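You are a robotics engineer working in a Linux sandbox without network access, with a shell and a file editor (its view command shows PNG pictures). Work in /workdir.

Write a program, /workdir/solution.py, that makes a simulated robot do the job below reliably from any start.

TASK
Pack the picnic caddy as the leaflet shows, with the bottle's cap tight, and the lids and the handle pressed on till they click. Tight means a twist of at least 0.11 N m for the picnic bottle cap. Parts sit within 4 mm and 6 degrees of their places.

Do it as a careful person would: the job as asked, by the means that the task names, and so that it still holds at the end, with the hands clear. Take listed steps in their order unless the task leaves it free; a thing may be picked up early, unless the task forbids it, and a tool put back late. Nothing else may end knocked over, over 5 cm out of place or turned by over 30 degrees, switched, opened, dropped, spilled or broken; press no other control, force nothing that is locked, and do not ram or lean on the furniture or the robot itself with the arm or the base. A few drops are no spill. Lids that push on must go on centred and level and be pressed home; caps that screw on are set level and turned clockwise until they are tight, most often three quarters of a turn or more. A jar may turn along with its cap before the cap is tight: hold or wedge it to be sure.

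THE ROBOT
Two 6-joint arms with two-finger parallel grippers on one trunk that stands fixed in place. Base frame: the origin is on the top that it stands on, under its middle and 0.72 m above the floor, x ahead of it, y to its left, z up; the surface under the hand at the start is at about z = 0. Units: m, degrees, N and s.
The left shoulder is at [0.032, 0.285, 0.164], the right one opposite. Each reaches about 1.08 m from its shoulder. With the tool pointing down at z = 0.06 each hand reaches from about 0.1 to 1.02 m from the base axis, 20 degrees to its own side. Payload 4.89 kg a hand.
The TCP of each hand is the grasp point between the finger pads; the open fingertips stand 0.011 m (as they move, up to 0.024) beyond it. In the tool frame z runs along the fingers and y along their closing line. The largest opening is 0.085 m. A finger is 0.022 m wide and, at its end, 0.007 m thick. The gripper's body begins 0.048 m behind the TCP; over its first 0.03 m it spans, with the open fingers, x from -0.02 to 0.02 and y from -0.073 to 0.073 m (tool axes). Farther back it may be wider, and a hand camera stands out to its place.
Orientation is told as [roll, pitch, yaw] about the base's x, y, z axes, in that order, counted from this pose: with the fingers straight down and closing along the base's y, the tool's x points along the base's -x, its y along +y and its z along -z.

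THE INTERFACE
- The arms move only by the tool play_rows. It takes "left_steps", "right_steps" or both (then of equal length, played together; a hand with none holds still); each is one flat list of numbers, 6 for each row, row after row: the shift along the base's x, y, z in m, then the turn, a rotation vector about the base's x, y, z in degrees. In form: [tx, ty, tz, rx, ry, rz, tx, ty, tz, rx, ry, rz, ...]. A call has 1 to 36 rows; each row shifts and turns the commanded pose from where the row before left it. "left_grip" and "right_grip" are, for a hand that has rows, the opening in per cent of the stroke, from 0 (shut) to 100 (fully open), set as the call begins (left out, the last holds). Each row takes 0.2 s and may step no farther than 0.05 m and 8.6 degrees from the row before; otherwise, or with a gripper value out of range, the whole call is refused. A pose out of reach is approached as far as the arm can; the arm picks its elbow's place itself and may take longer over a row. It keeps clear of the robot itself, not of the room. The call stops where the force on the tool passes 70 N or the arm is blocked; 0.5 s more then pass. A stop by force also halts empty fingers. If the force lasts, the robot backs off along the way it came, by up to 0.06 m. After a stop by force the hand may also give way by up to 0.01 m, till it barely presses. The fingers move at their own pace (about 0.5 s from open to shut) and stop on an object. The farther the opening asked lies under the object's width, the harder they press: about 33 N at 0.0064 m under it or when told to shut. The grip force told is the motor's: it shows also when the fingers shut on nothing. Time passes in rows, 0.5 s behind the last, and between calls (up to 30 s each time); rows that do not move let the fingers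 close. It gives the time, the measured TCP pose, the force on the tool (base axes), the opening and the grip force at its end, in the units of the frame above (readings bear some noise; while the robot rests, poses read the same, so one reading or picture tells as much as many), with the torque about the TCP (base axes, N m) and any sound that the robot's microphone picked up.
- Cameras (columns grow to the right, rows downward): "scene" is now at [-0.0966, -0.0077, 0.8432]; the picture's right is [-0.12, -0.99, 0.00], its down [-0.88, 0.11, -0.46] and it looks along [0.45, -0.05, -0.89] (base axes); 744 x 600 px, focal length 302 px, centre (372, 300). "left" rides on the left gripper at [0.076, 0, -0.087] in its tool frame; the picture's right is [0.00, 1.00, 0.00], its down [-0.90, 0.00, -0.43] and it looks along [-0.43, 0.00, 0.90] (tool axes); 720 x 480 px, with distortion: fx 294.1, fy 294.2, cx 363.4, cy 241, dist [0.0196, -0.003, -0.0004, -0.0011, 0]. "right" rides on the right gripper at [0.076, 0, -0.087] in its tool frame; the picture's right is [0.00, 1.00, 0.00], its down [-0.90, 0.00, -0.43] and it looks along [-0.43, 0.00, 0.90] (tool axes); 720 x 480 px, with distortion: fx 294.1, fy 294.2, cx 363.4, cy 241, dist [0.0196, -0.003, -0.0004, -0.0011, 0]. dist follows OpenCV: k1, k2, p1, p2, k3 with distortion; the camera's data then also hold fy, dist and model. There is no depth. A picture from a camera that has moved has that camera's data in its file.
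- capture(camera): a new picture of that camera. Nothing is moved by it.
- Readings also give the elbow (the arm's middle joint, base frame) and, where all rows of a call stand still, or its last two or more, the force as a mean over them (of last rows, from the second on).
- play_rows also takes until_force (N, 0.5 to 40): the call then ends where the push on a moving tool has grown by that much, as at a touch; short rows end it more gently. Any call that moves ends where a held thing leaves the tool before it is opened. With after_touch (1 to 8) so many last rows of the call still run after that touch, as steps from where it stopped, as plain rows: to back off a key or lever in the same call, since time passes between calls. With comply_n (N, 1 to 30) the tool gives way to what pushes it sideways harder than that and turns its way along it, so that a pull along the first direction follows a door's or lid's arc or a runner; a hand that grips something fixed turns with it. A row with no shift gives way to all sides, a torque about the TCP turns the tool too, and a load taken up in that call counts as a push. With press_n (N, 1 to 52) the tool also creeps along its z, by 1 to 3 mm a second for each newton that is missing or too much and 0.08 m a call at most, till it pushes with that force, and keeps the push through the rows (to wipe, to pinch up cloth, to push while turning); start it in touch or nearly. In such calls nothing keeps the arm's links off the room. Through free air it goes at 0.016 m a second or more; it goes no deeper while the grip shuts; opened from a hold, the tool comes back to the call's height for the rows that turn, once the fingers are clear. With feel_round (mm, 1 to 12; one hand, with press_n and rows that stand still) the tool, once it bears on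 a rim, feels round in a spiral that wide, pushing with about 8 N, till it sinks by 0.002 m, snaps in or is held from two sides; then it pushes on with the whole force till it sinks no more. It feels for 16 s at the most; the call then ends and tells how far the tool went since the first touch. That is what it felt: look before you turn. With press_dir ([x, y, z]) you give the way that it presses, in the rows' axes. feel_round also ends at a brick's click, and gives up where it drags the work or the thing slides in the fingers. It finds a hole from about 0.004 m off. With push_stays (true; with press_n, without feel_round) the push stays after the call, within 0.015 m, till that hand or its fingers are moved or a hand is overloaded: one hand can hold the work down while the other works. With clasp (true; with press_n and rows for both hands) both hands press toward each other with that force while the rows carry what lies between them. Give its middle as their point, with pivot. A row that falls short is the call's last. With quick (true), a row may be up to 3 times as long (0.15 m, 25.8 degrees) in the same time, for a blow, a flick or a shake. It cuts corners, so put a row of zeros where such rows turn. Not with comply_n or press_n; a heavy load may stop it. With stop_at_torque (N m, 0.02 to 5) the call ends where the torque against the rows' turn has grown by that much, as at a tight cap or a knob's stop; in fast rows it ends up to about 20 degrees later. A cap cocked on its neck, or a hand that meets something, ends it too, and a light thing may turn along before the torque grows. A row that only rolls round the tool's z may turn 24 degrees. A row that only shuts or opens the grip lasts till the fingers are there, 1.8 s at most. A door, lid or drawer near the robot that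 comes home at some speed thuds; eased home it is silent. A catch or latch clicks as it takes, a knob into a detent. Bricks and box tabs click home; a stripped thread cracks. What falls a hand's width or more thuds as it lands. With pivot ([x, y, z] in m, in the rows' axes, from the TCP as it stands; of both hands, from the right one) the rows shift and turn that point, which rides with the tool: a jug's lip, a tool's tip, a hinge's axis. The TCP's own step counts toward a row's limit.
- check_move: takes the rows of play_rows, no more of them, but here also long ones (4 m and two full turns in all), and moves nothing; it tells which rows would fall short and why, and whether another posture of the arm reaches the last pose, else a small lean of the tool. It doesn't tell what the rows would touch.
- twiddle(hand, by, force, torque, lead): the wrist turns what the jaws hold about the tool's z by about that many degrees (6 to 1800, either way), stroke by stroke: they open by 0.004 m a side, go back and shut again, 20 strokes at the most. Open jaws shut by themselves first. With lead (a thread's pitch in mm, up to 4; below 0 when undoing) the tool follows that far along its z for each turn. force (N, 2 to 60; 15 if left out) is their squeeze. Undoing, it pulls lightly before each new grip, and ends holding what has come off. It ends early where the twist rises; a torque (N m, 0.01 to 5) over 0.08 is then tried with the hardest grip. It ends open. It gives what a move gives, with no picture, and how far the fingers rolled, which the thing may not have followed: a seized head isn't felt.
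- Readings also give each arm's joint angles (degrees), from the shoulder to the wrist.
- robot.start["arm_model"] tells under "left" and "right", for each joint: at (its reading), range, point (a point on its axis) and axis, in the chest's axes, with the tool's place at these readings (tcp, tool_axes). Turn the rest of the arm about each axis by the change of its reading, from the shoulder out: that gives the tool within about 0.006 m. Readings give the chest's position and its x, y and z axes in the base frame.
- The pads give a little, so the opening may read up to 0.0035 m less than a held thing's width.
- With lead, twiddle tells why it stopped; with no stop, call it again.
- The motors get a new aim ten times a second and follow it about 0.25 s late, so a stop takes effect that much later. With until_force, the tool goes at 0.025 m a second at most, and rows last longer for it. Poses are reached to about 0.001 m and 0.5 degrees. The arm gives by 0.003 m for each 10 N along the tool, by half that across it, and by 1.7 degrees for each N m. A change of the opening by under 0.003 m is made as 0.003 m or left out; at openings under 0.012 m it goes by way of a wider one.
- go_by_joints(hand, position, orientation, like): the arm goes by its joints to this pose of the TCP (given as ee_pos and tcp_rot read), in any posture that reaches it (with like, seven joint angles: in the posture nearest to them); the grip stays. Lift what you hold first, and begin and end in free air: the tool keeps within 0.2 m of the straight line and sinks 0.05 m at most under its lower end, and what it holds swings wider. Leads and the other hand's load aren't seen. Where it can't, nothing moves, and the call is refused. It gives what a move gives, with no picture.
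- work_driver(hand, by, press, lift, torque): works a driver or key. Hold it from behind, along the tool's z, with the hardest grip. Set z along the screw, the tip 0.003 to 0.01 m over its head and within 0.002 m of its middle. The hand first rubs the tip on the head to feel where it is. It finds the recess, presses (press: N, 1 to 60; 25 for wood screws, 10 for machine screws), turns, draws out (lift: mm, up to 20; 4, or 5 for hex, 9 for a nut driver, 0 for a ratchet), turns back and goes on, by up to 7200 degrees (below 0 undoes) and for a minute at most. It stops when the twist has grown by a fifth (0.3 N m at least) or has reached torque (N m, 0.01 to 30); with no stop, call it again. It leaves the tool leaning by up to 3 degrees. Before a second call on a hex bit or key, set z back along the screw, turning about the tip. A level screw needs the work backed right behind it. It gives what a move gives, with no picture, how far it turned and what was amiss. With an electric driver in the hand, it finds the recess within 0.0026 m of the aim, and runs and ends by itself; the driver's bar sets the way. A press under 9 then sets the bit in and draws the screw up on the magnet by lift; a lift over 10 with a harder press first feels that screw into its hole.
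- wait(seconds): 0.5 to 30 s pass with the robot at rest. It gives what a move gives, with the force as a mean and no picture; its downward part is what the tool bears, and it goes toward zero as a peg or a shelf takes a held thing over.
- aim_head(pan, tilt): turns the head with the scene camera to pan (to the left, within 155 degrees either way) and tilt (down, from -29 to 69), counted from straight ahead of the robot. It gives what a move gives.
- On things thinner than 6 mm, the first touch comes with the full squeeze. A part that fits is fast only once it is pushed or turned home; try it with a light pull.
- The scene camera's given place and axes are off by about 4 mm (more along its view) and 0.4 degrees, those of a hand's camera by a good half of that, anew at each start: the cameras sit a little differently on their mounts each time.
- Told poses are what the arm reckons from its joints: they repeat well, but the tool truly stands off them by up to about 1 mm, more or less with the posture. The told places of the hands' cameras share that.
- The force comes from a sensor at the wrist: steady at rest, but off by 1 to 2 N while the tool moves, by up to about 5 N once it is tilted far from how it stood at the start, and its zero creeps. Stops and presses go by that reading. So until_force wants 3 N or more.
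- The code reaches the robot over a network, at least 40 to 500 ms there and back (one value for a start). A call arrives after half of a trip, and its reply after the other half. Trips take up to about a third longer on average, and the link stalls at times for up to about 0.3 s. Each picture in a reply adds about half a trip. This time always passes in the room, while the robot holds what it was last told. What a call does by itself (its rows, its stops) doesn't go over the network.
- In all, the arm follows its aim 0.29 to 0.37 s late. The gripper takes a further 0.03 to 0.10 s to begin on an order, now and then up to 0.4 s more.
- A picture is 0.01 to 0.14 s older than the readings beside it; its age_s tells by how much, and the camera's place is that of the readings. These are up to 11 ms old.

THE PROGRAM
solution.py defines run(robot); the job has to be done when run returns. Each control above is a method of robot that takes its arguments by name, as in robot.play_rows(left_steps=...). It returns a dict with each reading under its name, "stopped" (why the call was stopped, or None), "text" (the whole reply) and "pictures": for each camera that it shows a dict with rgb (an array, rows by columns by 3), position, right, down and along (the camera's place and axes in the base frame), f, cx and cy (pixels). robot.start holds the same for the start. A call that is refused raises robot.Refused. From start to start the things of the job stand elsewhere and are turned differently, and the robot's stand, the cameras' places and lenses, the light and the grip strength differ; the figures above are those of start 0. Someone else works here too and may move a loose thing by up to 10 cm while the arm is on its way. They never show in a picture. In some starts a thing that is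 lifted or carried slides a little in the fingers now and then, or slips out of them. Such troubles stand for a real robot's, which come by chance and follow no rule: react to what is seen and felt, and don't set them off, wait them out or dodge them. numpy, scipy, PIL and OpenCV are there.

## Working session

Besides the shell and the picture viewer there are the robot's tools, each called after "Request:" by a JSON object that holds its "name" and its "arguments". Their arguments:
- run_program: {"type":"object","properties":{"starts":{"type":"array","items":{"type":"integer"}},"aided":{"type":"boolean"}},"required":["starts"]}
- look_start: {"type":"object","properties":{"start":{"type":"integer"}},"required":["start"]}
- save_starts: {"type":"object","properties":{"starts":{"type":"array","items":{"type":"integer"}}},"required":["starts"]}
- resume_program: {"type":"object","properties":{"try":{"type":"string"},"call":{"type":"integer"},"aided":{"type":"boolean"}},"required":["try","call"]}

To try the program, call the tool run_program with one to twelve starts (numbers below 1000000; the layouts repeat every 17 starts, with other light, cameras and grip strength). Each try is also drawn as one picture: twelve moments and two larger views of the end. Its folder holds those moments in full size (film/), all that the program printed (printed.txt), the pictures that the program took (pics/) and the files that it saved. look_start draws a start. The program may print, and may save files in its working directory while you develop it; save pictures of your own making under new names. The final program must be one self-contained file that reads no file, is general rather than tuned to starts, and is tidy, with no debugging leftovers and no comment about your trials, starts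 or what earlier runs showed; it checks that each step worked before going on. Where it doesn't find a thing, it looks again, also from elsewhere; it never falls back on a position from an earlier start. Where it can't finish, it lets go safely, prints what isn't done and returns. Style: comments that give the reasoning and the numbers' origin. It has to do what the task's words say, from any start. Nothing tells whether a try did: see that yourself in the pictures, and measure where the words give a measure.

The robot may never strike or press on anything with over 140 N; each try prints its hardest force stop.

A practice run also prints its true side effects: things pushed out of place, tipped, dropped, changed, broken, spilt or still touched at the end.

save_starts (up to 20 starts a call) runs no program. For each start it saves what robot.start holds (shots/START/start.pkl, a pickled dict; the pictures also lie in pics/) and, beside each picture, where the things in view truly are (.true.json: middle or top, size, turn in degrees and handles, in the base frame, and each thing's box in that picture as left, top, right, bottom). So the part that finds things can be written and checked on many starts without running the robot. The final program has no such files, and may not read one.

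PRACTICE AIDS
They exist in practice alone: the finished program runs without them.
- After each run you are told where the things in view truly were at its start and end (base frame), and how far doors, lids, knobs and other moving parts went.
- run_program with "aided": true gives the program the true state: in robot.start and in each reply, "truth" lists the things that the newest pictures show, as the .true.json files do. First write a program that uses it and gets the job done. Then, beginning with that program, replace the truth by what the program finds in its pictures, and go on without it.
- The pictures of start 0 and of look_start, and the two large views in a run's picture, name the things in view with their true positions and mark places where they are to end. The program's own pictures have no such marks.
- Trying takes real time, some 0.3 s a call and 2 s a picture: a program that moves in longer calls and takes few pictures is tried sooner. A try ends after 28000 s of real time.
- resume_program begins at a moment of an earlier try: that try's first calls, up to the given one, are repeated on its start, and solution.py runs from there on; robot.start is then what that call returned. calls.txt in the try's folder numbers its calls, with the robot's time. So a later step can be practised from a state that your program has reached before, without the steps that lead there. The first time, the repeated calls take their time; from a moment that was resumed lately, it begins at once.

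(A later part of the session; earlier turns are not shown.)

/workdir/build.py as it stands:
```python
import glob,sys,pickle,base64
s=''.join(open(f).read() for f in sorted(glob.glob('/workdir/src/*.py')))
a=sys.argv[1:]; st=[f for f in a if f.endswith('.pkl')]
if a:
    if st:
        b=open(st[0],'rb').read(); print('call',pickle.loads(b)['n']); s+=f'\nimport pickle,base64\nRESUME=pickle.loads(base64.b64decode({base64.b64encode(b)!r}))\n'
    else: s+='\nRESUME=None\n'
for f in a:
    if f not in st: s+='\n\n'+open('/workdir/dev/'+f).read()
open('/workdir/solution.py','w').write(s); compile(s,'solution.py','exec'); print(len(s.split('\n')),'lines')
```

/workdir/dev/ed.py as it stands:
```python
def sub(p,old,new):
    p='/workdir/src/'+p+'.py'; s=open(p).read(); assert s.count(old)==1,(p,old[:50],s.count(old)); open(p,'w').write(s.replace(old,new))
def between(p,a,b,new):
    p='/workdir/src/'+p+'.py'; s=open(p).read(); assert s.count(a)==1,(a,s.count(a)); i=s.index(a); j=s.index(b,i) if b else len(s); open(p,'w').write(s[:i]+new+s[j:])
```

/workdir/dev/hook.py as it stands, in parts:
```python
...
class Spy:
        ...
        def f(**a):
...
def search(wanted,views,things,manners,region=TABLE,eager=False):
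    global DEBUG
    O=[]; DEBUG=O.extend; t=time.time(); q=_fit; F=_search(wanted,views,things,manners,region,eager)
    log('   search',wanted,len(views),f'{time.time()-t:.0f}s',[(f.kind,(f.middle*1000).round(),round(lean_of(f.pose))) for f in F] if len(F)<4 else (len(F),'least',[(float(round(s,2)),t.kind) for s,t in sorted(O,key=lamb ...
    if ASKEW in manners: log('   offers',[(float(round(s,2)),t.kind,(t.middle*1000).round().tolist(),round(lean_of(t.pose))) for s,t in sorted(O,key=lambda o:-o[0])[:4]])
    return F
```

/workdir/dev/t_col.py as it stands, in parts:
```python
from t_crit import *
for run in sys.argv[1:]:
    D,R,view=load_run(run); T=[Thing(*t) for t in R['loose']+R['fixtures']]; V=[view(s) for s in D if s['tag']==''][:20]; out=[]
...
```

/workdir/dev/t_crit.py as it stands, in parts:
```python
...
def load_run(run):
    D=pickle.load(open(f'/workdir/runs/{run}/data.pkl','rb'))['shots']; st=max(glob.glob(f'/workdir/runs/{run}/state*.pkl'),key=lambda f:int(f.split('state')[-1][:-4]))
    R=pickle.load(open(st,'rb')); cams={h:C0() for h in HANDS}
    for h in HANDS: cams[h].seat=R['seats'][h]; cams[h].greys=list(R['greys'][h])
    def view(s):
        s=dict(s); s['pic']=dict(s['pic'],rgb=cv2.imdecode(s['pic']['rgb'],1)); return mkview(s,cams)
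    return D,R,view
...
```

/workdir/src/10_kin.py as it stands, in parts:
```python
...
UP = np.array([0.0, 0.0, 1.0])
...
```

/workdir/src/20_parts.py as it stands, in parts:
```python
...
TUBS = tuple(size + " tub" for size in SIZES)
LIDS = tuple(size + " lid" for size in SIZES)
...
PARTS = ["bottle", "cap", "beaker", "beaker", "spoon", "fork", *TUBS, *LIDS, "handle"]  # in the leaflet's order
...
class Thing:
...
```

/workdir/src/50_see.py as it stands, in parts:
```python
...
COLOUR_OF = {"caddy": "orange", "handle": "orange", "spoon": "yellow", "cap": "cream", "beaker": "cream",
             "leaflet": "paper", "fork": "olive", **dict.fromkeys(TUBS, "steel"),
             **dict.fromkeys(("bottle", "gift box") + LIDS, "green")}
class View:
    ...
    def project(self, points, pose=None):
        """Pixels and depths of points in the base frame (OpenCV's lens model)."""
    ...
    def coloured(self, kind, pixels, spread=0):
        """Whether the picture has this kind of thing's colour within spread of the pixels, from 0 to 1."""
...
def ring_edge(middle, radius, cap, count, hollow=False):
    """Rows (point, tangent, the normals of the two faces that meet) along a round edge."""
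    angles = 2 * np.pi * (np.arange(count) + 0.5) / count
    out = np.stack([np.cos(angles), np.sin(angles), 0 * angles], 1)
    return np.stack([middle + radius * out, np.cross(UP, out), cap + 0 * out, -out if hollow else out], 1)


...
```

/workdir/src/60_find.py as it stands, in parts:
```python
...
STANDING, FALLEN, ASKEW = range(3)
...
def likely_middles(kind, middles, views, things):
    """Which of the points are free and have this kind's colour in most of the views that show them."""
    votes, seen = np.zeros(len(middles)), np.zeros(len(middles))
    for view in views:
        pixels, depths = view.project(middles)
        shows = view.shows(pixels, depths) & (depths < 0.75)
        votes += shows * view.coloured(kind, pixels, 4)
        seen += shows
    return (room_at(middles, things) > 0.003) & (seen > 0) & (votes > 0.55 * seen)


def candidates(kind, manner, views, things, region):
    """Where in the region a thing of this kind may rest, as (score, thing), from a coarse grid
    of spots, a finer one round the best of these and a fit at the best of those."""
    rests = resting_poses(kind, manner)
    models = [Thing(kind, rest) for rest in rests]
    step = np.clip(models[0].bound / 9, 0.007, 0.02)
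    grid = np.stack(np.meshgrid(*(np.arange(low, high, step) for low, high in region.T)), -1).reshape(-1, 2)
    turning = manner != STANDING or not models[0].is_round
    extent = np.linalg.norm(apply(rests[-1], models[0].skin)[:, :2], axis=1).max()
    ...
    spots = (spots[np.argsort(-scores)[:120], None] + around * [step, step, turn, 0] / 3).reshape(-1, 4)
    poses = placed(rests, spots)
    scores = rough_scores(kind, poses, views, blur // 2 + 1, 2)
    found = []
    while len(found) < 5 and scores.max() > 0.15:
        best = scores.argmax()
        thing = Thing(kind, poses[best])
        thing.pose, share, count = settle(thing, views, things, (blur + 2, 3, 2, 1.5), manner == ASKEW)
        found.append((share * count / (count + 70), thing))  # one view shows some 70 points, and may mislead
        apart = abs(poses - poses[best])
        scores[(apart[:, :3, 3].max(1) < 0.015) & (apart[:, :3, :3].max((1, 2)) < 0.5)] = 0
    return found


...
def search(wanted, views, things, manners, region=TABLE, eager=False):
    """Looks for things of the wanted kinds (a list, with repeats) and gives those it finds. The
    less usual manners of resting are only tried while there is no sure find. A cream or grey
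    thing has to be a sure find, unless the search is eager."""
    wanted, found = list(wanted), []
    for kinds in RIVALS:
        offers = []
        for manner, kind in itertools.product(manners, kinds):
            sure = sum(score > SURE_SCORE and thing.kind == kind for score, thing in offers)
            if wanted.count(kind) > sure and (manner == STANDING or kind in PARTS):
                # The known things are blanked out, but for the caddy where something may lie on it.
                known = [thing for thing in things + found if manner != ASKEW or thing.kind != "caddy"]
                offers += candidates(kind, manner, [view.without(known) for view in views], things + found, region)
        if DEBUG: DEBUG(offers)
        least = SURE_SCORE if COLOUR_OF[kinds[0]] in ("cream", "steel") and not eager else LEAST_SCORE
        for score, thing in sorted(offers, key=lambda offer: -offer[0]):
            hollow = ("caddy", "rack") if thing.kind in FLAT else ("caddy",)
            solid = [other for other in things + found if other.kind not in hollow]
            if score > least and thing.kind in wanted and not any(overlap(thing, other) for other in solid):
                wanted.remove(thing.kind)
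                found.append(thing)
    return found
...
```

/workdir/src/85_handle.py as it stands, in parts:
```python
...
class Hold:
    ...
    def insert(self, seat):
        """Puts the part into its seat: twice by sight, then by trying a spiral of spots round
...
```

```bash
cd /workdir && cat src/50_see.py
```

```text
# ======================================================================================
# Pictures
# ======================================================================================
class Camera:
    """What is learnt about one hand's camera: its pose in the tool's frame and its colour cast.
    The place told with a picture is only a first guess: against the told tool it wanders by
    over a millimetre as the wrist rolls, which a camera that is screwed on cannot do."""

    def __init__(self, picture, tool):
        axes = np.stack([picture["right"], picture["down"], picture["along"]], 1)
        self.seat = np.linalg.inv(tool) @ frame(picture["position"], Rotation.from_matrix(axes).as_matrix())
        self.greys = []

    def balanced(self, rgb):
        """The picture scaled so that the grey table reads 1 in every channel."""
        sample = rgb[::6, ::6].reshape(-1, 3) + 1.0
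        grey = sample[(sample.min(1) > 45) & (sample.max(1) < 1.35 * sample.min(1))]
        level = np.median(grey if len(grey) > 200 else sample, axis=0)
        if len(grey) > 200 or not self.greys:
            self.greys.append(level / level.mean())
        return (rgb / (np.median(self.greys, axis=0) * level.mean())).astype(np.float32)


# Colours as ranges of log(red / green) and log(green / blue), wide enough for shade and gloss.
COLOURS = {"green": ((-0.7, -0.04), (0.16, 2.5)), "orange": ((0.34, 2.5), (0.1, 2.5)),
           "yellow": ((0.05, 0.42), (0.45, 2.5)), "cream": ((0.0, 0.24), (0.045, 0.3)),
           "olive": ((-0.5, 0.02), (0.14, 2.5)),
           "steel": ((-0.09, 0.07), (-0.1, 0.06)), "paper": ((-0.03, 0.14), (-0.04, 0.14))}
COLOUR_OF = {"caddy": "orange", "handle": "orange", "spoon": "yellow", "cap": "cream", "beaker": "cream",
             "leaflet": "paper", "fork": "olive", **dict.fromkeys(TUBS, "steel"),
             **dict.fromkeys(("bottle", "gift box") + LIDS, "green")}


class View:
    """A hand camera's picture, with all that is needed to lay a model over it."""

    def __init__(self, camera, picture, tool, opening, capsules):
        self.camera, self.lens, self.tool = camera, picture, tool
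        self.rgb = camera.balanced(picture["rgb"])
        self.size = np.array(self.rgb.shape[1::-1])
        self.cache = {}
        self.free_depth = self.paint_robot(opening, capsules)

    @property
    def pose(self):
        return self.tool @ self.camera.seat

    def project(self, points, pose=None):
        """Pixels and depths of points in the base frame (OpenCV's lens model)."""
        pose = self.pose if pose is None else pose
        x, y, depth = np.moveaxis((points - pose[:3, 3]) @ pose[:3, :3], -1, 0)
        x, y = x / np.maximum(depth, 0.01), y / np.maximum(depth, 0.01)
        k1, k2, p1, p2, _ = self.lens["dist"]
        r2 = np.minimum(x * x + y * y, 3.0)  # far outside the picture the polynomial would fold back
        scale = 1 + r2 * (k1 + k2 * r2)
        column = self.lens["f"] * (x * scale + 2 * p1 * x * y + p2 * (r2 + 2 * x * x)) + self.lens["cx"]
        row = self.lens["fy"] * (y * scale + 2 * p2 * x * y + p1 * (r2 + 2 * y * y)) + self.lens["cy"]
        return np.stack([column, row], -1), depth

    def paint_robot(self, opening, capsules):
        """For each pixel, how far the camera sees before the robot itself is in the way."""
        free = np.full(self.rgb.shape[:2], 9.0, np.float32)
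        balls = [(*self.project(middle), radius) for ends, radius in capsules
                 for middle in np.linspace(*ends, int(np.linalg.norm(ends[1] - ends[0]) / 0.03) + 2)]
        for pixel, depth, radius in sorted(balls, key=lambda ball: -ball[1]):
            if depth > 0.1 and abs(pixel).max() < 1500:
                cv2.circle(free, pixel.astype(int), int(1.1 * self.lens["f"] * radius / depth), depth, -1)
        pads, rest = gripper_boxes(opening)
        for box in pads + rest[:2] + [((-0.02, 0.02), (-0.075, 0.075), (-0.06, -0.048))]:
            corners = apply(self.tool, list(itertools.product(*box)))
            hull = cv2.convexHull(self.project(corners)[0].astype(np.int32))
            cv2.fillConvexPoly(free, hull, 0)
            cv2.polylines(free, [hull], True, 0, 7)  # a few pixels for what the boxes are off by
        free[:4], free[-4:], free[:, :4], free[:, -4:] = 0, 0, 0, 0
        return free

    def without(self, things):
        """This view with the known things blanked out, so that they cannot pass for others."""
        view = copy.copy(self)
        view.free_depth = self.free_depth.copy()
        for thing in things:
            for solid in thing.shape if thing.kind in COLOUR_OF else ():
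                pixels, depths = self.project(apply(thing.pose, solid.skin()))
                if (depths > 0.03).any():
                    hull = cv2.convexHull(pixels[depths > 0.03].astype(np.int32))
                    cv2.fillConvexPoly(view.free_depth, hull, 0)
                    cv2.polylines(view.free_depth, [hull], True, 0, 5)
        return view

    def at(self, image, pixels):
        column, row = np.moveaxis(np.clip(pixels + 0.5, 0, self.size - 1).astype(int), -1, 0)
        return image[row, column]

    def shows(self, pixels, depths):
        return (depths > 0.03) & (depths < self.at(self.free_depth, pixels))

    def coloured(self, kind, pixels, spread=0):
        """Whether the picture has this kind of thing's colour within spread of the pixels, from 0 to 1."""
        colour = COLOUR_OF[kind]
        if colour not in self.cache:
            log = np.log(cv2.GaussianBlur(self.rgb, (0, 0), 1.0) + 0.04)  # the offset calms dark grain
            mask, white = (cv2.inRange(-np.diff(log, axis=2), *np.array(COLOURS[name]).T) for name in (colour, "paper"))
            if colour == "cream":  # under a lamp it bleaches, and is then 1.3 to 1.9 times as bright as the table
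                mask |= white * (self.rgb.mean(2) > 1.3)
            self.cache[colour] = cv2.GaussianBlur(mask, (0, 0), 1.0)
        return self.at(cv2.dilate(self.cache[colour], np.ones((2 * spread + 1,) * 2)), pixels) / 255

    def edges(self, pixels, blur):
        """The edges' direction within about blur of the pixels, as the cosine and sine of twice the
        normal's angle. Their length saturates, so that a faint rim counts like a bold one."""
        if blur not in self.cache:
            smooth = cv2.GaussianBlur(self.rgb, (0, 0), 0.7)
            across, down = (cv2.Sobel(smooth, -1, *order, scale=1 / 8) for order in ((1, 0), (0, 1)))
            xx, yy, xy = (cv2.GaussianBlur((a * b).mean(2), (0, 0), blur)
                          for a, b in ((across, across), (down, down), (across, down)))
            grain = 3 * np.median(xx + yy) + 1e-4
            self.cache[blur] = (127 * np.dstack([xx - yy, 2 * xy]) / (xx + yy + grain)[..., None]).astype(np.int8)
        return self.at(self.cache[blur], pixels) / 127


def place_camera_by_fingers(views):
    """A first measure, good to about 1 mm, of where the camera of these views sits on its hand:
    the open fingers are all that stays dark in every one of them."""
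    view = views[0]
    brightest = cv2.GaussianBlur(np.max([each.rgb.mean(2) for each in views], axis=0), (0, 0), 1.0)
    dark = np.argwhere(brightest < 0.6)[:, ::-1]  # the fingers read 0.3 and the table 1
    corners = apply(view.tool, [[0.011, -0.041, 0.0055], [0.011, 0.041, 0.0055]])  # the pads' rounded ones
    expected, found = view.project(corners)[0], []
    for pixel, inward in zip(expected, (1, -1)):
        near = dark[np.linalg.norm(dark - pixel, axis=1) < 30]
        if len(near) == 0:
            return
        reach = near @ [inward, -1]
        found.append(near[reach >= reach.max() - 2].mean(0))
    slopes = [(view.project(corners, view.pose @ frame(MM * axis))[0] - expected).ravel() for axis in np.eye(3)]
    shift = np.linalg.lstsq(np.transpose(slopes), (found - expected).ravel(), rcond=None)[0]
    if np.linalg.norm(shift) < 12:  # mm; more than that is no fault of the mount
        view.camera.seat = view.camera.seat @ frame(MM * shift)


# ======================================================================================
# Laying a thing's outline over the pictures
# ======================================================================================
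def ring_edge(middle, radius, cap, count, hollow=False):
    """Rows (point, tangent, the normals of the two faces that meet) along a round edge."""
    angles = 2 * np.pi * (np.arange(count) + 0.5) / count
    out = np.stack([np.cos(angles), np.sin(angles), 0 * angles], 1)
    return np.stack([middle + radius * out, np.cross(UP, out), cap + 0 * out, -out if hollow else out], 1)


def straight_edge(start, end, first, second):
    """The same along a straight edge; its corners are left out."""
    length = np.linalg.norm(end - start)
    count = int(np.clip(length / 0.005, min(length / 0.0015, 3), 14))
    points = start + (end - start) * (np.arange(count)[:, None] + 0.7) / (count + 0.4)
    return np.stack([points, *(unit(v) + 0 * points for v in (end - start, first, second))], 1)


def square_edges(solid, middle=(0, 0, 0), hollow=False):
    """The edges of a square solid: up its corners and round its two ends. Of a hole, its mouth."""
    signs = np.array([[1, 1], [-1, 1], [-1, -1], [1, -1]])
    corners = middle + solid.offset + np.array([np.c_[signs * (x, y), np.full(4, z)]
                                                for x, y, z in zip(solid.half_x, solid.half_y, solid.z)])
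    following = np.roll(corners, -1, axis=1)
    faces = np.cross(following[:-1] - corners[:-1], corners[1:] - corners[:-1]) * (-1 if hollow else 1)
    edges = [straight_edge(corners[-1, i], following[-1, i], UP, faces[-1, i]) for i in range(4)]
    if not hollow:
        edges += [straight_edge(corners[0, i], following[0, i], -UP, faces[0, i]) for i in range(4)]
        edges += [straight_edge(corners[level, i], corners[level + 1, i], faces[level, i - 1], faces[level, i])
                  for level in range(len(faces)) for i in range(4)]
    return edges


# Inner radii of the open rims: without them a fit takes a rim's inner edge for its outer one.
RIM_INSIDE = {"beaker": 0.0243, "bottle": 0.0132, "small tub": 0.0199, "medium tub": 0.0229, "large tub": 0.0259}


@functools.cache
def sharp_edges(kind):
    edges = []
    for solid in SHAPES[kind]:
        if solid.is_round:
            edges += [ring_edge(solid.z[0] * UP, solid.half_x[0], -UP, 20)]
            if solid is SHAPES[kind][-1]:
                edges += [ring_edge(solid.z[-1] * UP, solid.half_x[-1], UP, 48)]
        elif isinstance(solid, Solid):
            edges += square_edges(solid)
    if kind in RIM_INSIDE:
        edges += [ring_edge(SHAPES[kind][-1].z[-1] * UP, RIM_INSIDE[kind], UP, 32, hollow=True)]
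    if kind == "caddy":
        for x, y, radius in WELLS.values():
            edges += [ring_edge([x * MM, y * MM, CADDY_TOP], radius * MM, UP, 32, hollow=True)]
        for x, y, half_x, half_y in SLOTS.values():
            edges += square_edges(block(half_x, half_y, -1, 0), [x * MM, y * MM, CADDY_TOP], hollow=True)
    return np.concatenate(edges)


def outline(kind, eyes, step=1):
    """A thing's edges as seen from eyes (N x 3, in its own frame): points, tangents, directions
    into the thing (N x S x 3 each) and whether each faces the eye."""
    point, tangent, first, second = sharp_edges(kind)[::step].transpose(1, 0, 2)
    sight = eyes[:, None] - point
    faces = np.array([(sight * first).sum(-1), (sight * second).sum(-1)]) > 0
    # The edges of a flat part lie too close together to be told apart, but for its contour.
    facing = faces[0] ^ faces[1] if kind in FLAT else faces[0] | faces[1]
    pieces = [(point + 0 * sight, tangent + 0 * sight, -first - second + 0 * sight, facing)]
    for solid in SHAPES[kind]:  # round sides have their edges where the line of sight grazes them
        if isinstance(solid, Loop):
            line, tangent = (np.tile(values[::step], (2, 1)) for values in (solid.line, solid.tangents))
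            across = np.cross(tangent, unit(eyes[:, None] - line)) * np.repeat([1, -1], len(line) // 2)[:, None]
            out = unit(across)
            pieces.append((line + solid.radius * out, tangent + 0 * out, -out, np.linalg.norm(across, axis=-1) > 0.3))
        elif solid.is_round:
            count = max(int(np.ptp(solid.z) / 0.007 / step), 1)
            z = np.tile(solid.z[0] + np.ptp(solid.z) * (np.arange(count) + 0.5) / count, 2)
            radius = np.interp(z, solid.z, solid.half_x)
            slope = (np.interp(z + 1e-5, solid.z, solid.half_x) - radius) / 1e-5
            cosine = (radius + slope * (eyes[:, 2:] - z)) / np.maximum(np.hypot(eyes[:, :1], eyes[:, 1:2]), 1e-6)
            angle = np.arctan2(eyes[:, 1:2], eyes[:, :1]) + np.repeat([1, -1], count) * np.arccos(cosine.clip(-1, 1))
            out = np.stack([np.cos(angle), np.sin(angle), 0 * angle], -1)
            pieces.append((radius[:, None] * out + z[:, None] * UP, slope[:, None] * out + UP, -out, abs(cosine) < 0.9))
    return [np.concatenate(part, axis=1) for part in zip(*pieces)]


def drawn(view, kind, poses, step=1):
    """The outline of a thing at each of the poses in a view: its points in the thing's frame,
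    their pixels, the outward normals in the picture and whether each can show."""
    eyes = ((view.pose[:3, 3] - poses[:, :3, 3])[:, None] @ poses[:, :3, :3])[:, 0]
    points, tangents, inward, facing = outline(kind, eyes, step)
    pixels, depths = view.project(carried(poses, points))
    along = unit(view.project(carried(poses, points + 1e-4 * tangents))[0] - pixels)
    # Seen from the eye, the thing lies on this side of its edge.
    side = np.sign((np.cross(points - eyes[:, None], tangents) * inward).sum(-1))
    normals = side[..., None] * np.stack([along[..., 1], -along[..., 0]], -1)
    return points, pixels, normals, facing & view.shows(pixels, depths)


def rough_scores(kind, poses, views, blur, step):
    """For many poses, the share of the outline that has an edge nearby and the colour within."""
    hits, counts = np.zeros(len(poses)), np.zeros(len(poses))
    for view in views:
        pixels, depths = view.project(carried(poses, [[0, 0, SHAPES[kind][-1].z[-1] / 2]])[:, 0])
        framed = np.flatnonzero((depths > 0.05) & (depths < 0.75) & (abs(pixels / view.size - 0.5) < 0.6).all(1))
        for batch in np.array_split(framed, len(framed) // 500 + 1):
            _, pixels, normals, seen = drawn(view, kind, poses[batch], step)
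            x, y = np.moveaxis(normals, -1, 0)
            edge = view.edges(pixels, blur)
            match = (edge[..., 0] * (x * x - y * y) + edge[..., 1] * 2 * x * y).clip(-0.3, 1)
            hits[batch] += (seen * match * view.coloured(kind, pixels - blur * normals, blur)).sum(1)
            counts[batch] += seen.sum(1)
    return hits / (counts + 40 / step)  # the added count keeps a glimpse from scoring high


def hidden(points, eye, things):
    """Whether the line of sight to each point passes through one of the things."""
    reach = np.r_[0.003, 0.006, np.arange(0.01, 0.1, 0.005), np.arange(0.1, 0.4, 0.01)]
    sight = eye - points
    rays = points[:, None] + np.minimum(reach, np.linalg.norm(sight, axis=1)[:, None])[..., None] * unit(sight)[:, None]
    return np.any([(thing.distance(rays, 0.0) < -0.0006).any(1) for thing in things], axis=0)


def find_edges(view, kind, pixels, normals, reach):
    """Looks along each normal, up to reach pixels, for an edge with the thing's colour within.
    Gives how far out it lies and how sure it is (0 to 1)."""
    offsets = np.arange(-reach - 1, reach + 1.1, 0.5)
    line = pixels[:, None] + offsets[:, None] * normals[:, None]
    beside = normals[:, None, ::-1] * [1, -1]
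    profile = np.mean([cv2.remap(view.rgb, (line + side * beside).astype(np.float32), None, cv2.INTER_CUBIC)
                       for side in (-1, 0, 1)], axis=0)
    slope = np.sqrt(((profile[:, 2:] - profile[:, :-2]) ** 2).mean(2))
    before, here, after = slope[:, :-2], slope[:, 1:-1], slope[:, 2:]
    offsets = offsets[2:-2]
    colour, beyond = (view.coloured(kind, line[:, 2:-2] + side * normals[:, None]) for side in (-1.5, 1.5))
    if kind in FLAT:  # its other side is within reach too; there the colour lies beyond the edge
        colour = colour * (colour >= beyond)
    # A step of 5 % of the table's brightness in one pixel stands well clear of the grain.
    sure = (here >= before) & (here > after)
    sure = sure * here ** 2 / (here ** 2 + 0.035 ** 2) * np.minimum(0.15 + 1.5 * colour, 1)
    best = (sure * here ** 0.3 * np.exp(-0.5 * (offsets / reach) ** 2)).argmax(1)
    before, here, after, sure = (values[np.arange(len(best)), best] for values in (before, here, after, sure))
    return offsets[best] + 0.25 * ((after - before) / np.maximum(2 * here - before - after, 1e-9)).clip(-1, 1), sure


def nudge(change):
    """A small change of pose from shifts in mm and turns in degrees."""
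    return frame(change[:3] * MM, Rotation.from_rotvec(change[3:], degrees=True).as_matrix())


SEAT_DOUBT = np.array([2.5, 2.5, 2.5, 0.3, 0.3, 0.3])  # mm and degrees, as the task tells


def fit(thing, views, things, doubt, reaches=(4, 2, 1.5), basis=None, calibrate=False):
    """The pose, near the thing's own, at which its outline lies best on the edges in the views.
    Doubt tells how far it may be off (mm, degrees) along and about the axes of the basis, its own
    by default. With calibrate, the seat of the views' camera is fitted too. Also gives the share
    of the visible outline that then lies on an edge, and the number of visible points."""
    basis = thing.pose if basis is None else basis
    within = np.linalg.inv(basis) @ thing.pose
    doubt = np.r_[doubt, SEAT_DOUBT * calibrate]
    free = np.flatnonzero(doubt)
    change = np.zeros(12)
    others = [other for other in things if other is not thing]

    def pose_of(change):
        return basis @ nudge(change[:6]) @ within

    def misses(change):
        pose, seat = pose_of(change), nudge(change[6:])
        return np.concatenate([((view.project(apply(pose, points), view.pose @ seat)[0] - found) * normals).sum(1)
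                               for view, points, normals, found, _ in matches])

    for reach in reaches:
        pose, matches = pose_of(change), []
        for view in views:
            points, _, normals, seen = (part[0] for part in drawn(view, thing.kind, pose[None]))
            if seen.sum() >= 4:
                seen[seen] = ~hidden(apply(pose, points[seen]), view.pose[:3, 3], others + [Thing(thing.kind, pose)])
            if seen.sum() >= 4:
                pixels = view.project(apply(pose, points[seen]), view.pose @ nudge(change[6:]))[0]
                offsets, sure = find_edges(view, thing.kind, pixels, normals[seen], reach)
                matches.append((view, points[seen], normals[seen], pixels + offsets[:, None] * normals[seen], sure))
        if not matches:
            return thing.pose, 0.0, 0
        sure = np.concatenate([match[-1] for match in matches])
        miss = misses(change)
        slopes = np.stack([(misses(change + 0.01 * np.eye(12)[i]) - miss) / 0.01 for i in free], 1)
        step = np.zeros(len(free))
        for scale in np.geomspace(reach, reach / 4, 5):  # stray edges lose their weight by and by
            weights = sure / (1 + ((miss + slopes @ step) / scale) ** 2) ** 2
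            prior = doubt[free] ** -2.0
            step = -np.linalg.solve(slopes.T * weights @ slopes + np.diag(prior),
                                    slopes.T * weights @ miss + prior * change[free])
        change[free] += step
    share = (sure * np.exp(-0.5 * (misses(change) / 0.8) ** 2)).mean()
    if calibrate:
        views[0].camera.seat = views[0].camera.seat @ nudge(change[6:])
    return pose_of(change), share, len(sure)
```

```bash
cd /workdir && cat src/10_kin.py; cat dev/drop2.py; ls runs | tail -20
```

```text
# ======================================================================================
# Arm geometry
# ======================================================================================
# Lengths are read off robot.start["arm_model"]. They are given for the right arm; the left
# one is its mirror image in y and has the same joint readings. Angles are in degrees.
ARM_BASE = np.array([0.06, -0.42, 0.164])  # where the first two joint axes cross
UPPER_ARM, FOREARM = 0.425, 0.392
SHOULDER_OUT, ELBOW_BACK, WRIST_OUT = 0.138, 0.131, 0.127  # steps along the second joint's axis
WRIST_DROP, WRIST_TO_TCP = 0.100, 0.2422
# The told ranges less a few degrees; the elbow and the fifth joint are also kept away from
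# the stretched postures, in which the arm could not follow straight rows.
JOINT_LOW = np.array([-160.0, -80.0, 14.0, -55.0, 15.0, -171.0])
JOINT_HIGH = np.array([160.0, 105.0, 160.0, 260.0, 165.0, 171.0])
HANDS = ("left", "right")
OTHER = {"left": "right", "right": "left"}
MIRROR = {"left": np.array([1.0, -1.0, 1.0]), "right": np.ones(3)}
UP = np.array([0.0, 0.0, 1.0])
TOOL_DOWN = np.diag([-1.0, 1.0, -1.0])  # the tool's axes at roll = pitch = yaw = 0
STROKE = 0.085
CAMERA_PLACE = np.array([0.076, 0.0, -0.087])  # in the tool's frame


def rot_z(degrees):
    return Rotation.from_euler("z", degrees, degrees=True).as_matrix()


def rot_y(degrees):
    return Rotation.from_euler("y", degrees, degrees=True).as_matrix()


def frame(position=(0, 0, 0), axes=np.eye(3)):
    """A pose as a 4 x 4 matrix."""
    pose = np.eye(4)
    pose[:3, :3], pose[:3, 3] = axes, position
    return pose


def shifted(pose, shift):
    """The pose moved along the base's axes."""
    return frame(pose[:3, 3] + shift, pose[:3, :3])


def apply(pose, points):
    return np.asarray(points) @ pose[:3, :3].T + pose[:3, 3]


def yaw_of(pose):
    return np.degrees(np.arctan2(pose[1, 0], pose[0, 0]))


def lean_of(pose):
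    """Angle between a part's axis and the vertical."""
    return np.degrees(np.arccos(np.clip(pose[2, 2], -1, 1)))


def is_level(pose):
    """Whether a part stands on one of its ends."""
    return not 5 < lean_of(pose) < 175


def wrap(degrees):
    return (degrees + 180.0) % 360.0 - 180.0


def unit(vectors):
    return vectors / np.maximum(np.linalg.norm(vectors, axis=-1, keepdims=True), 1e-12)


def arm_chain(hand, joints):
    """For rows of joint angles: the tool poses, and the links as capsules (ends, radii)."""
    q = np.radians(np.atleast_2d(joints))
    sin, cos = np.sin(q), np.cos(q)
    zero = np.zeros(len(q))
    ahead = np.stack([cos[:, 0], sin[:, 0], zero], 1)
    side = np.stack([-sin[:, 0], cos[:, 0], zero], 1)

    def leaning(angle):
        return np.sin(angle)[:, None] * ahead + np.cos(angle)[:, None] * UP

    base = ARM_BASE + 0 * ahead
    shoulder = base + SHOULDER_OUT * side
    elbow = shoulder + UPPER_ARM * leaning(q[:, 1])
    forearm = elbow - ELBOW_BACK * side
    wrist1 = forearm + FOREARM * leaning(q[:, 1] + q[:, 2])
    wrist2 = wrist1 + WRIST_OUT * side
    pitch = q[:, 1] + q[:, 2] - q[:, 3]
    out = leaning(pitch + np.pi / 2)
    wrist3 = wrist2 + WRIST_DROP * out
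    z = -sin[:, 4:5] * leaning(pitch) + cos[:, 4:5] * side
    x = -cos[:, 5:6] * out - sin[:, 5:6] * np.cross(z, out)
    mirror = MIRROR[hand]
    poses = np.tile(np.eye(4), (len(q), 1, 1))
    poses[:, :3, :3] = np.stack([x, np.cross(z, x), z], 2) * mirror[:, None] * mirror
    poses[:, :3, 3] = (wrist3 + WRIST_TO_TCP * z) * mirror
    links = [(base - 0.16 * UP, base + 0.01 * UP), (base, shoulder + 0.012 * side), (shoulder, elbow),
             (elbow + 0.02 * side, forearm), (forearm, wrist1 + 0.04 * (wrist1 - forearm)), (wrist1, wrist2),
             (wrist2 - 0.02 * out, wrist3), (wrist3 - 0.02 * z, wrist3 + 0.13 * z)]
    return poses, np.array(links).transpose(2, 0, 1, 3) * mirror


# Radii of the links in arm_chain's order (column, shoulder, upper arm, elbow, forearm and the
# three wrist housings), measured by touch and by where check_move draws the line. The two long
# links are solid some 20 mm farther out than they look, and the forearm past its end as well.
LINK_RADII = np.array([0.076, 0.070, 0.076, 0.070, 0.056, 0.044, 0.044, 0.040])


def solve_joints(hand, poses):
    """Joint angles (elbow up) for tool poses, and whether each is within reach and range."""
    poses = np.reshape(poses, (-1, 4, 4))
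    mirror = MIRROR[hand]
    x, z = poses[:, :3, 0] * mirror, poses[:, :3, 2] * mirror
    wrist3 = poses[:, :3, 3] * mirror - WRIST_TO_TCP * z - ARM_BASE
    offset = SHOULDER_OUT - ELBOW_BACK + WRIST_OUT
    radius = np.hypot(wrist3[:, 0], wrist3[:, 1])
    q1 = np.arctan2(wrist3[:, 1], wrist3[:, 0]) - np.arcsin(offset / np.maximum(radius, offset))
    ahead = np.stack([np.cos(q1), np.sin(q1), 0 * q1], 1)
    side = np.cross(UP, ahead)
    q5 = np.arccos(np.clip((z * side).sum(1), -1, 1))
    pitch = np.arctan2(-(z * ahead).sum(1), -z[:, 2])
    out = np.cos(pitch)[:, None] * ahead - np.sin(pitch)[:, None] * UP
    wrist2 = wrist3 - WRIST_DROP * out
    far, high = (wrist2 * ahead).sum(1), wrist2[:, 2]
    bend = (far ** 2 + high ** 2 - UPPER_ARM ** 2 - FOREARM ** 2) / (2 * UPPER_ARM * FOREARM)
    q3 = np.arccos(np.clip(bend, -1, 1))
    q2 = np.arctan2(far, high) - np.arctan2(FOREARM * np.sin(q3), UPPER_ARM + FOREARM * np.cos(q3))
    q6 = np.arctan2(-(x * np.cross(z, out)).sum(1), -(x * out).sum(1))
    joints = np.degrees(np.stack([q1, q2, q3, q2 + q3 - pitch, q5, q6], 1))
    joints[:, 0] = wrap(joints[:, 0])
    # Close to the first joint's axis a short step of the tool asks for a wide swing of the arm.
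    reachable = (radius > offset + 0.03) & ((joints > JOINT_LOW) & (joints < JOINT_HIGH)).all(1)
    return joints, reachable


def tip_reach(opening):
    """How far the fingertips stand beyond the TCP. They swing on 57.5 mm links, which gives
    the told 11 mm when open and 24 mm when shut."""
    return np.sqrt(0.0575 ** 2 - (0.037 - (STROKE - opening) / 2) ** 2) - 0.033
# dev only: lets parts fall as early as the chance slips do; a step that cannot be done is skipped
DROPS=None
_carry=Hold.carry; _follow=Arms.follow; _lift=Hold.lift; _fetch=fetch
def rng():
    global DROPS,RNG
    if DROPS is None:
        RNG=np.random.default_rng(); ks=['spoon','fork','handle',RNG.choice(TUBS),RNG.choice(LIDS+('cap',))]
        DROPS={k:(0 if RNG.random()<0.5 else RNG.uniform(0.1,0.6)) for k in ks}; log('DROPS',DROPS)
    return RNG
def let_fall(self,poses):
    a=self.arms; h=self.hand; log('DROP',self.part.kind); a.through(h,poses,self.grip.width+0.005); a.set_opening(h,max(self.grip.width-0.008,0)); SPY.wait(seconds=2.0)
    SPY.capture(camera=h); log('    true',[(t['kind'],t['centre'],t['yaw'],t['tilt']) for t in SPY.truth if t['kind']==self.part.kind])
def lift(self,height):
    rng()
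    if DROPS.get(self.part.kind)!=0: return _lift(self,height)
    del DROPS[self.part.kind]; _lift(self,RNG.uniform(0.03,0.055)); let_fall(self,[shifted(self.arms.tool(self.hand),z*UP) for z in (0.008,0.016)]); self.track()
def carry(self,seat):
    if self.part.kind not in DROPS: return _carry(self,seat)
    f=DROPS.pop(self.part.kind)
    def follow(a,sweep,path):
        Arms.follow=_follow; k=max(int(len(path)*f),2); _follow(a,sweep,path[:k]); let_fall(self,arm_chain(self.hand,path[k:k+4])[0])
    Arms.follow=follow
    try: _carry(self,seat)
    finally: Arms.follow=_follow
def fetch(table,kind,seat):
    try: _fetch(table,kind,seat)
    except Setback as e:
        if 'no way to take' in str(e): dump_state(table,'_'+kind.replace(' ','')); PARTS.remove(kind); NEEDED.remove(kind); log('SETBACK SKIPPED',kind)
        raise
Hold.carry=carry; Hold.lift=lift
024_start54
024_start64
025_start0
026_start18
026_start22
026_start25
026_start26
027_start69
027_start73
027_start76
027_start77
027_start78
028_start11
028_start14
028_start15
028_start16
029_start14
029_start15
029_start16
029_start3
```

```bash
cd /workdir && export OMP_NUM_THREADS=1 OPENBLAS_NUM_THREADS=1 && cat > /tmp/e.py <<'E'
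import sys; sys.path.insert(0,'/workdir/dev')
from ed import *
sub('60_find','''def candidates(kind, manner, views, things, region):''','''def table_round(thing, views):
    """From 0 to 1, how surely the grey table is all round a thing. True finds have it on 80 % and
    more of a ring round them; the room's own cream and grey lines, beyond the table, on 50 % at most."""
    ring = ring_edge(thing.middle * [1, 1, 0], thing.bound + 0.025, UP, 24)[:, 0]
    grey = seen = 3.0  # what is hidden may well be table
    for view in views:
        pixels, depths = view.project(ring)
        shows = view.shows(pixels, depths) & (depths < FAR)
        grey, seen = grey + (shows * view.coloured("table", pixels)).sum(), seen + shows.sum()
    return np.interp(grey / seen, (0.3, 0.7), (0, 1))


def candidates(kind, manner, views, things, region):''')
sub('60_find','''        found.append((share * count / (count + 70), thing))  # one view shows some 70 points, and may mislead
''','''        if kind in PALE and manner != ASKEW:
            share *= table_round(thing, views)
        found.append((share * count / (count + 70), thing))  # one view shows some 70 points, and may mislead
''')
sub('60_find','''view.shows(pixels, depths) & (depths < 0.75)''','''view.shows(pixels, depths) & (depths < FAR)''')
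sub('60_find','''SURE_SCORE if COLOUR_OF[kinds[0]] in ("cream", "steel") and not eager''','''SURE_SCORE if kinds[0] in PALE and not eager''')
sub('60_find','''A cream or grey
    thing has to be a sure find''','''A pale
    thing has to be a sure find''')
sub('50_see','''(depths > 0.05) & (depths < 0.75)''','''(depths > 0.05) & (depths < FAR)''')
sub('50_see','''**dict.fromkeys(TUBS, "steel"),
             **dict.fromkeys(("bottle", "gift box") + LIDS, "green")}
''','''**dict.fromkeys(("table",) + TUBS, "steel"),
             **dict.fromkeys(("bottle", "gift box") + LIDS, "green")}
PALE = ("cap", "beaker") + TUBS  # their colours are also the room's
FAR = 0.75  # farther from the camera, a lid's wall is under 5 pixels high
''')
E
python /tmp/e.py && cat dev/vis.py | head -40 && cat > dev/t_search.py <<'E'
# redo the survey search of whole runs and compare with what was found
from t_crit import *
for run in sys.argv[1:]:
    D,R,view=load_run(run); V=[view(s) for s in D if s['tag']=='']; T=[Thing(*t) for t in R['loose']]
    O=[]; import vis; g=search.__globals__; g['DEBUG']=O.extend; t0=time.time()
    F=search(["gift box","leaflet","caddy"]+PARTS,V,[],(STANDING,FALLEN))
    print(run,len(F),f'{time.time()-t0:.0f}s','off',[(f.kind,round(min([np.linalg.norm(f.middle-t.middle) for t in T if t.kind==f.kind]+[9])*1000)) for f in F if min([np.linalg.norm(f.middle-t.middle) for t in T if t.kind==f.kind]+[9])>0.004],
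      'least',[(float(round(s,2)),t.kind) for s,t in sorted(O,key=lambda o:o[0]) if t in F][:3],flush=True)
E
cd dev && python - <<'E'
import re
s=open('t_search.py').read().replace("from t_crit import *","from t_crit import *\nimport time"); open('t_search.py','w').write(s)
E
cd /workdir && python build.py hook.py && cd dev && (python t_search.py 027_start69 027_start76 027_start78 028_start14 > /tmp/s1.txt 2>&1 & python t_search.py 027_start73 027_start77 028_start11 028_start15 028_start16 > /tmp/s2.txt 2>&1; wait); cat /tmp/s1.txt /tmp/s2.txt | tail -20
```

```text
from lib import *
def tool_of(st,h): return frame(st[h+'_ee_pos'],Rotation.from_euler('xyz',st[h+'_tcp_rot'],degrees=True).as_matrix()@TOOL_DOWN)
def mkview(s,cams):
    st=s['state']; h=s['cam']; q={a:np.delete(st[a+'_joint angles'],2) for a in HANDS}
    v=View(cams[h],s['pic'],tool_of(st,h),st[h+'_grip_width'],POST+arm_capsules(OTHER[h],q[OTHER[h]])+arm_capsules(h,q[h])[:4]); v.hand=h; v.raw=s['pic']['rgb']; return v
def survey_views(i):
    cams={h:Camera() for h in HANDS}
    return [mkview(s,cams) for s in load(RUNS[i])['shots'] if s['tag']=='survey' and s['cam']!='scene']
def overlay(v,things,sc=2,crop=None,only=None,mask=True):
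    im=np.clip(v.rgb*130,0,255).astype(np.uint8)
    if mask: im[v.free_depth<5]=im[v.free_depth<5]*0.7+[0,0,50]
    im=cv2.resize(im,None,fx=sc,fy=sc,interpolation=cv2.INTER_CUBIC)
    for t in (only or things):
        if t.kind not in COLOUR_OF: continue
        P,px,n,seen=(a[0] for a in drawn(v,t.kind,t.pose[None]))
        if seen.sum(): seen[seen]=~hidden(apply(t.pose,P[seen]),v.pose[:3,3],things)
        for p,m in zip(px[seen],n[seen]):
            a=(p+0.5)*sc-0.5; cv2.line(im,(a*16).astype(int),((a+4*m)*16).astype(int),(255,0,255),1,cv2.LINE_AA,4)
    if crop is not None:
        c,w,h=crop; p=(v.project(np.array(c))[0]*sc).astype(int); x=np.clip(p[0]-w//2,0,im.shape[1]-w); y=np.clip(p[1]-h//2,0,im.shape[0]-h); im=im[y:y+h,x:x+w]
    return im
if __name__=='__main__':
    i=int(sys.argv[1]); V=survey_views(i); T=true_things(truth(i)); C=[t for t in T if t.kind=='caddy'][0]
    for h in HANDS:
        t0=time.time(); P,s,n=fit(C,[v for v in V if v.hand==h],T,[10,10,0,0,0,3],(8,4,2,1.5),calibrate=True); print(h,P[:3,3],yaw_of(P),s,n,time.time()-t0)
    for t in T:
        if t.kind in COLOUR_OF:
            t0=time.time(); P,s,n=fit(t,V,T,[5,5,0,0,0,3]); r=rough_scores(t.kind,P[None],V,1.5,1)[0]
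            print(f'{t.kind:12s}',(P[:3,3]-t.pose[:3,3])*1000,f'{wrap(yaw_of(P)-yaw_of(t.pose)):.1f} share {s:.2f} n {n} rough {r:.2f} t {time.time()-t0:.2f}'); t.pose=P
    sheet([overlay(V[k],T) for k in (1,4)],1,'/tmp/a.png')
2078 lines
027_start69 16 58s off [] least [(0.47, 'leaflet'), (0.53, 'fork'), (0.53, 'bottle')]
027_start76 16 55s off [] least [(0.36, 'leaflet'), (0.52, 'fork'), (0.55, 'large tub')]
027_start78 16 35s off [] least [(0.48, 'leaflet'), (0.57, 'fork'), (0.59, 'bottle')]
028_start14 16 34s off [('cap', 1302)] least [(0.47, 'leaflet'), (0.53, 'fork'), (0.58, 'bottle')]
027_start73 16 38s off [] least [(0.46, 'leaflet'), (0.56, 'bottle'), (0.58, 'fork')]
027_start77 16 38s off [] least [(0.43, 'leaflet'), (0.47, 'fork'), (0.49, 'small tub')]
028_start11 16 35s off [] least [(0.46, 'leaflet'), (0.54, 'fork'), (0.54, 'large tub')]
028_start15 16 35s off [] least [(0.46, 'leaflet'), (0.58, 'small tub'), (0.59, 'fork')]
028_start16 16 33s off [] least [(0.47, 'leaflet'), (0.51, 'fork'), (0.53, 'bottle')]
```

```bash
cd /workdir && python build.py hook.py drop2.py
```

```text
2110 lines
```

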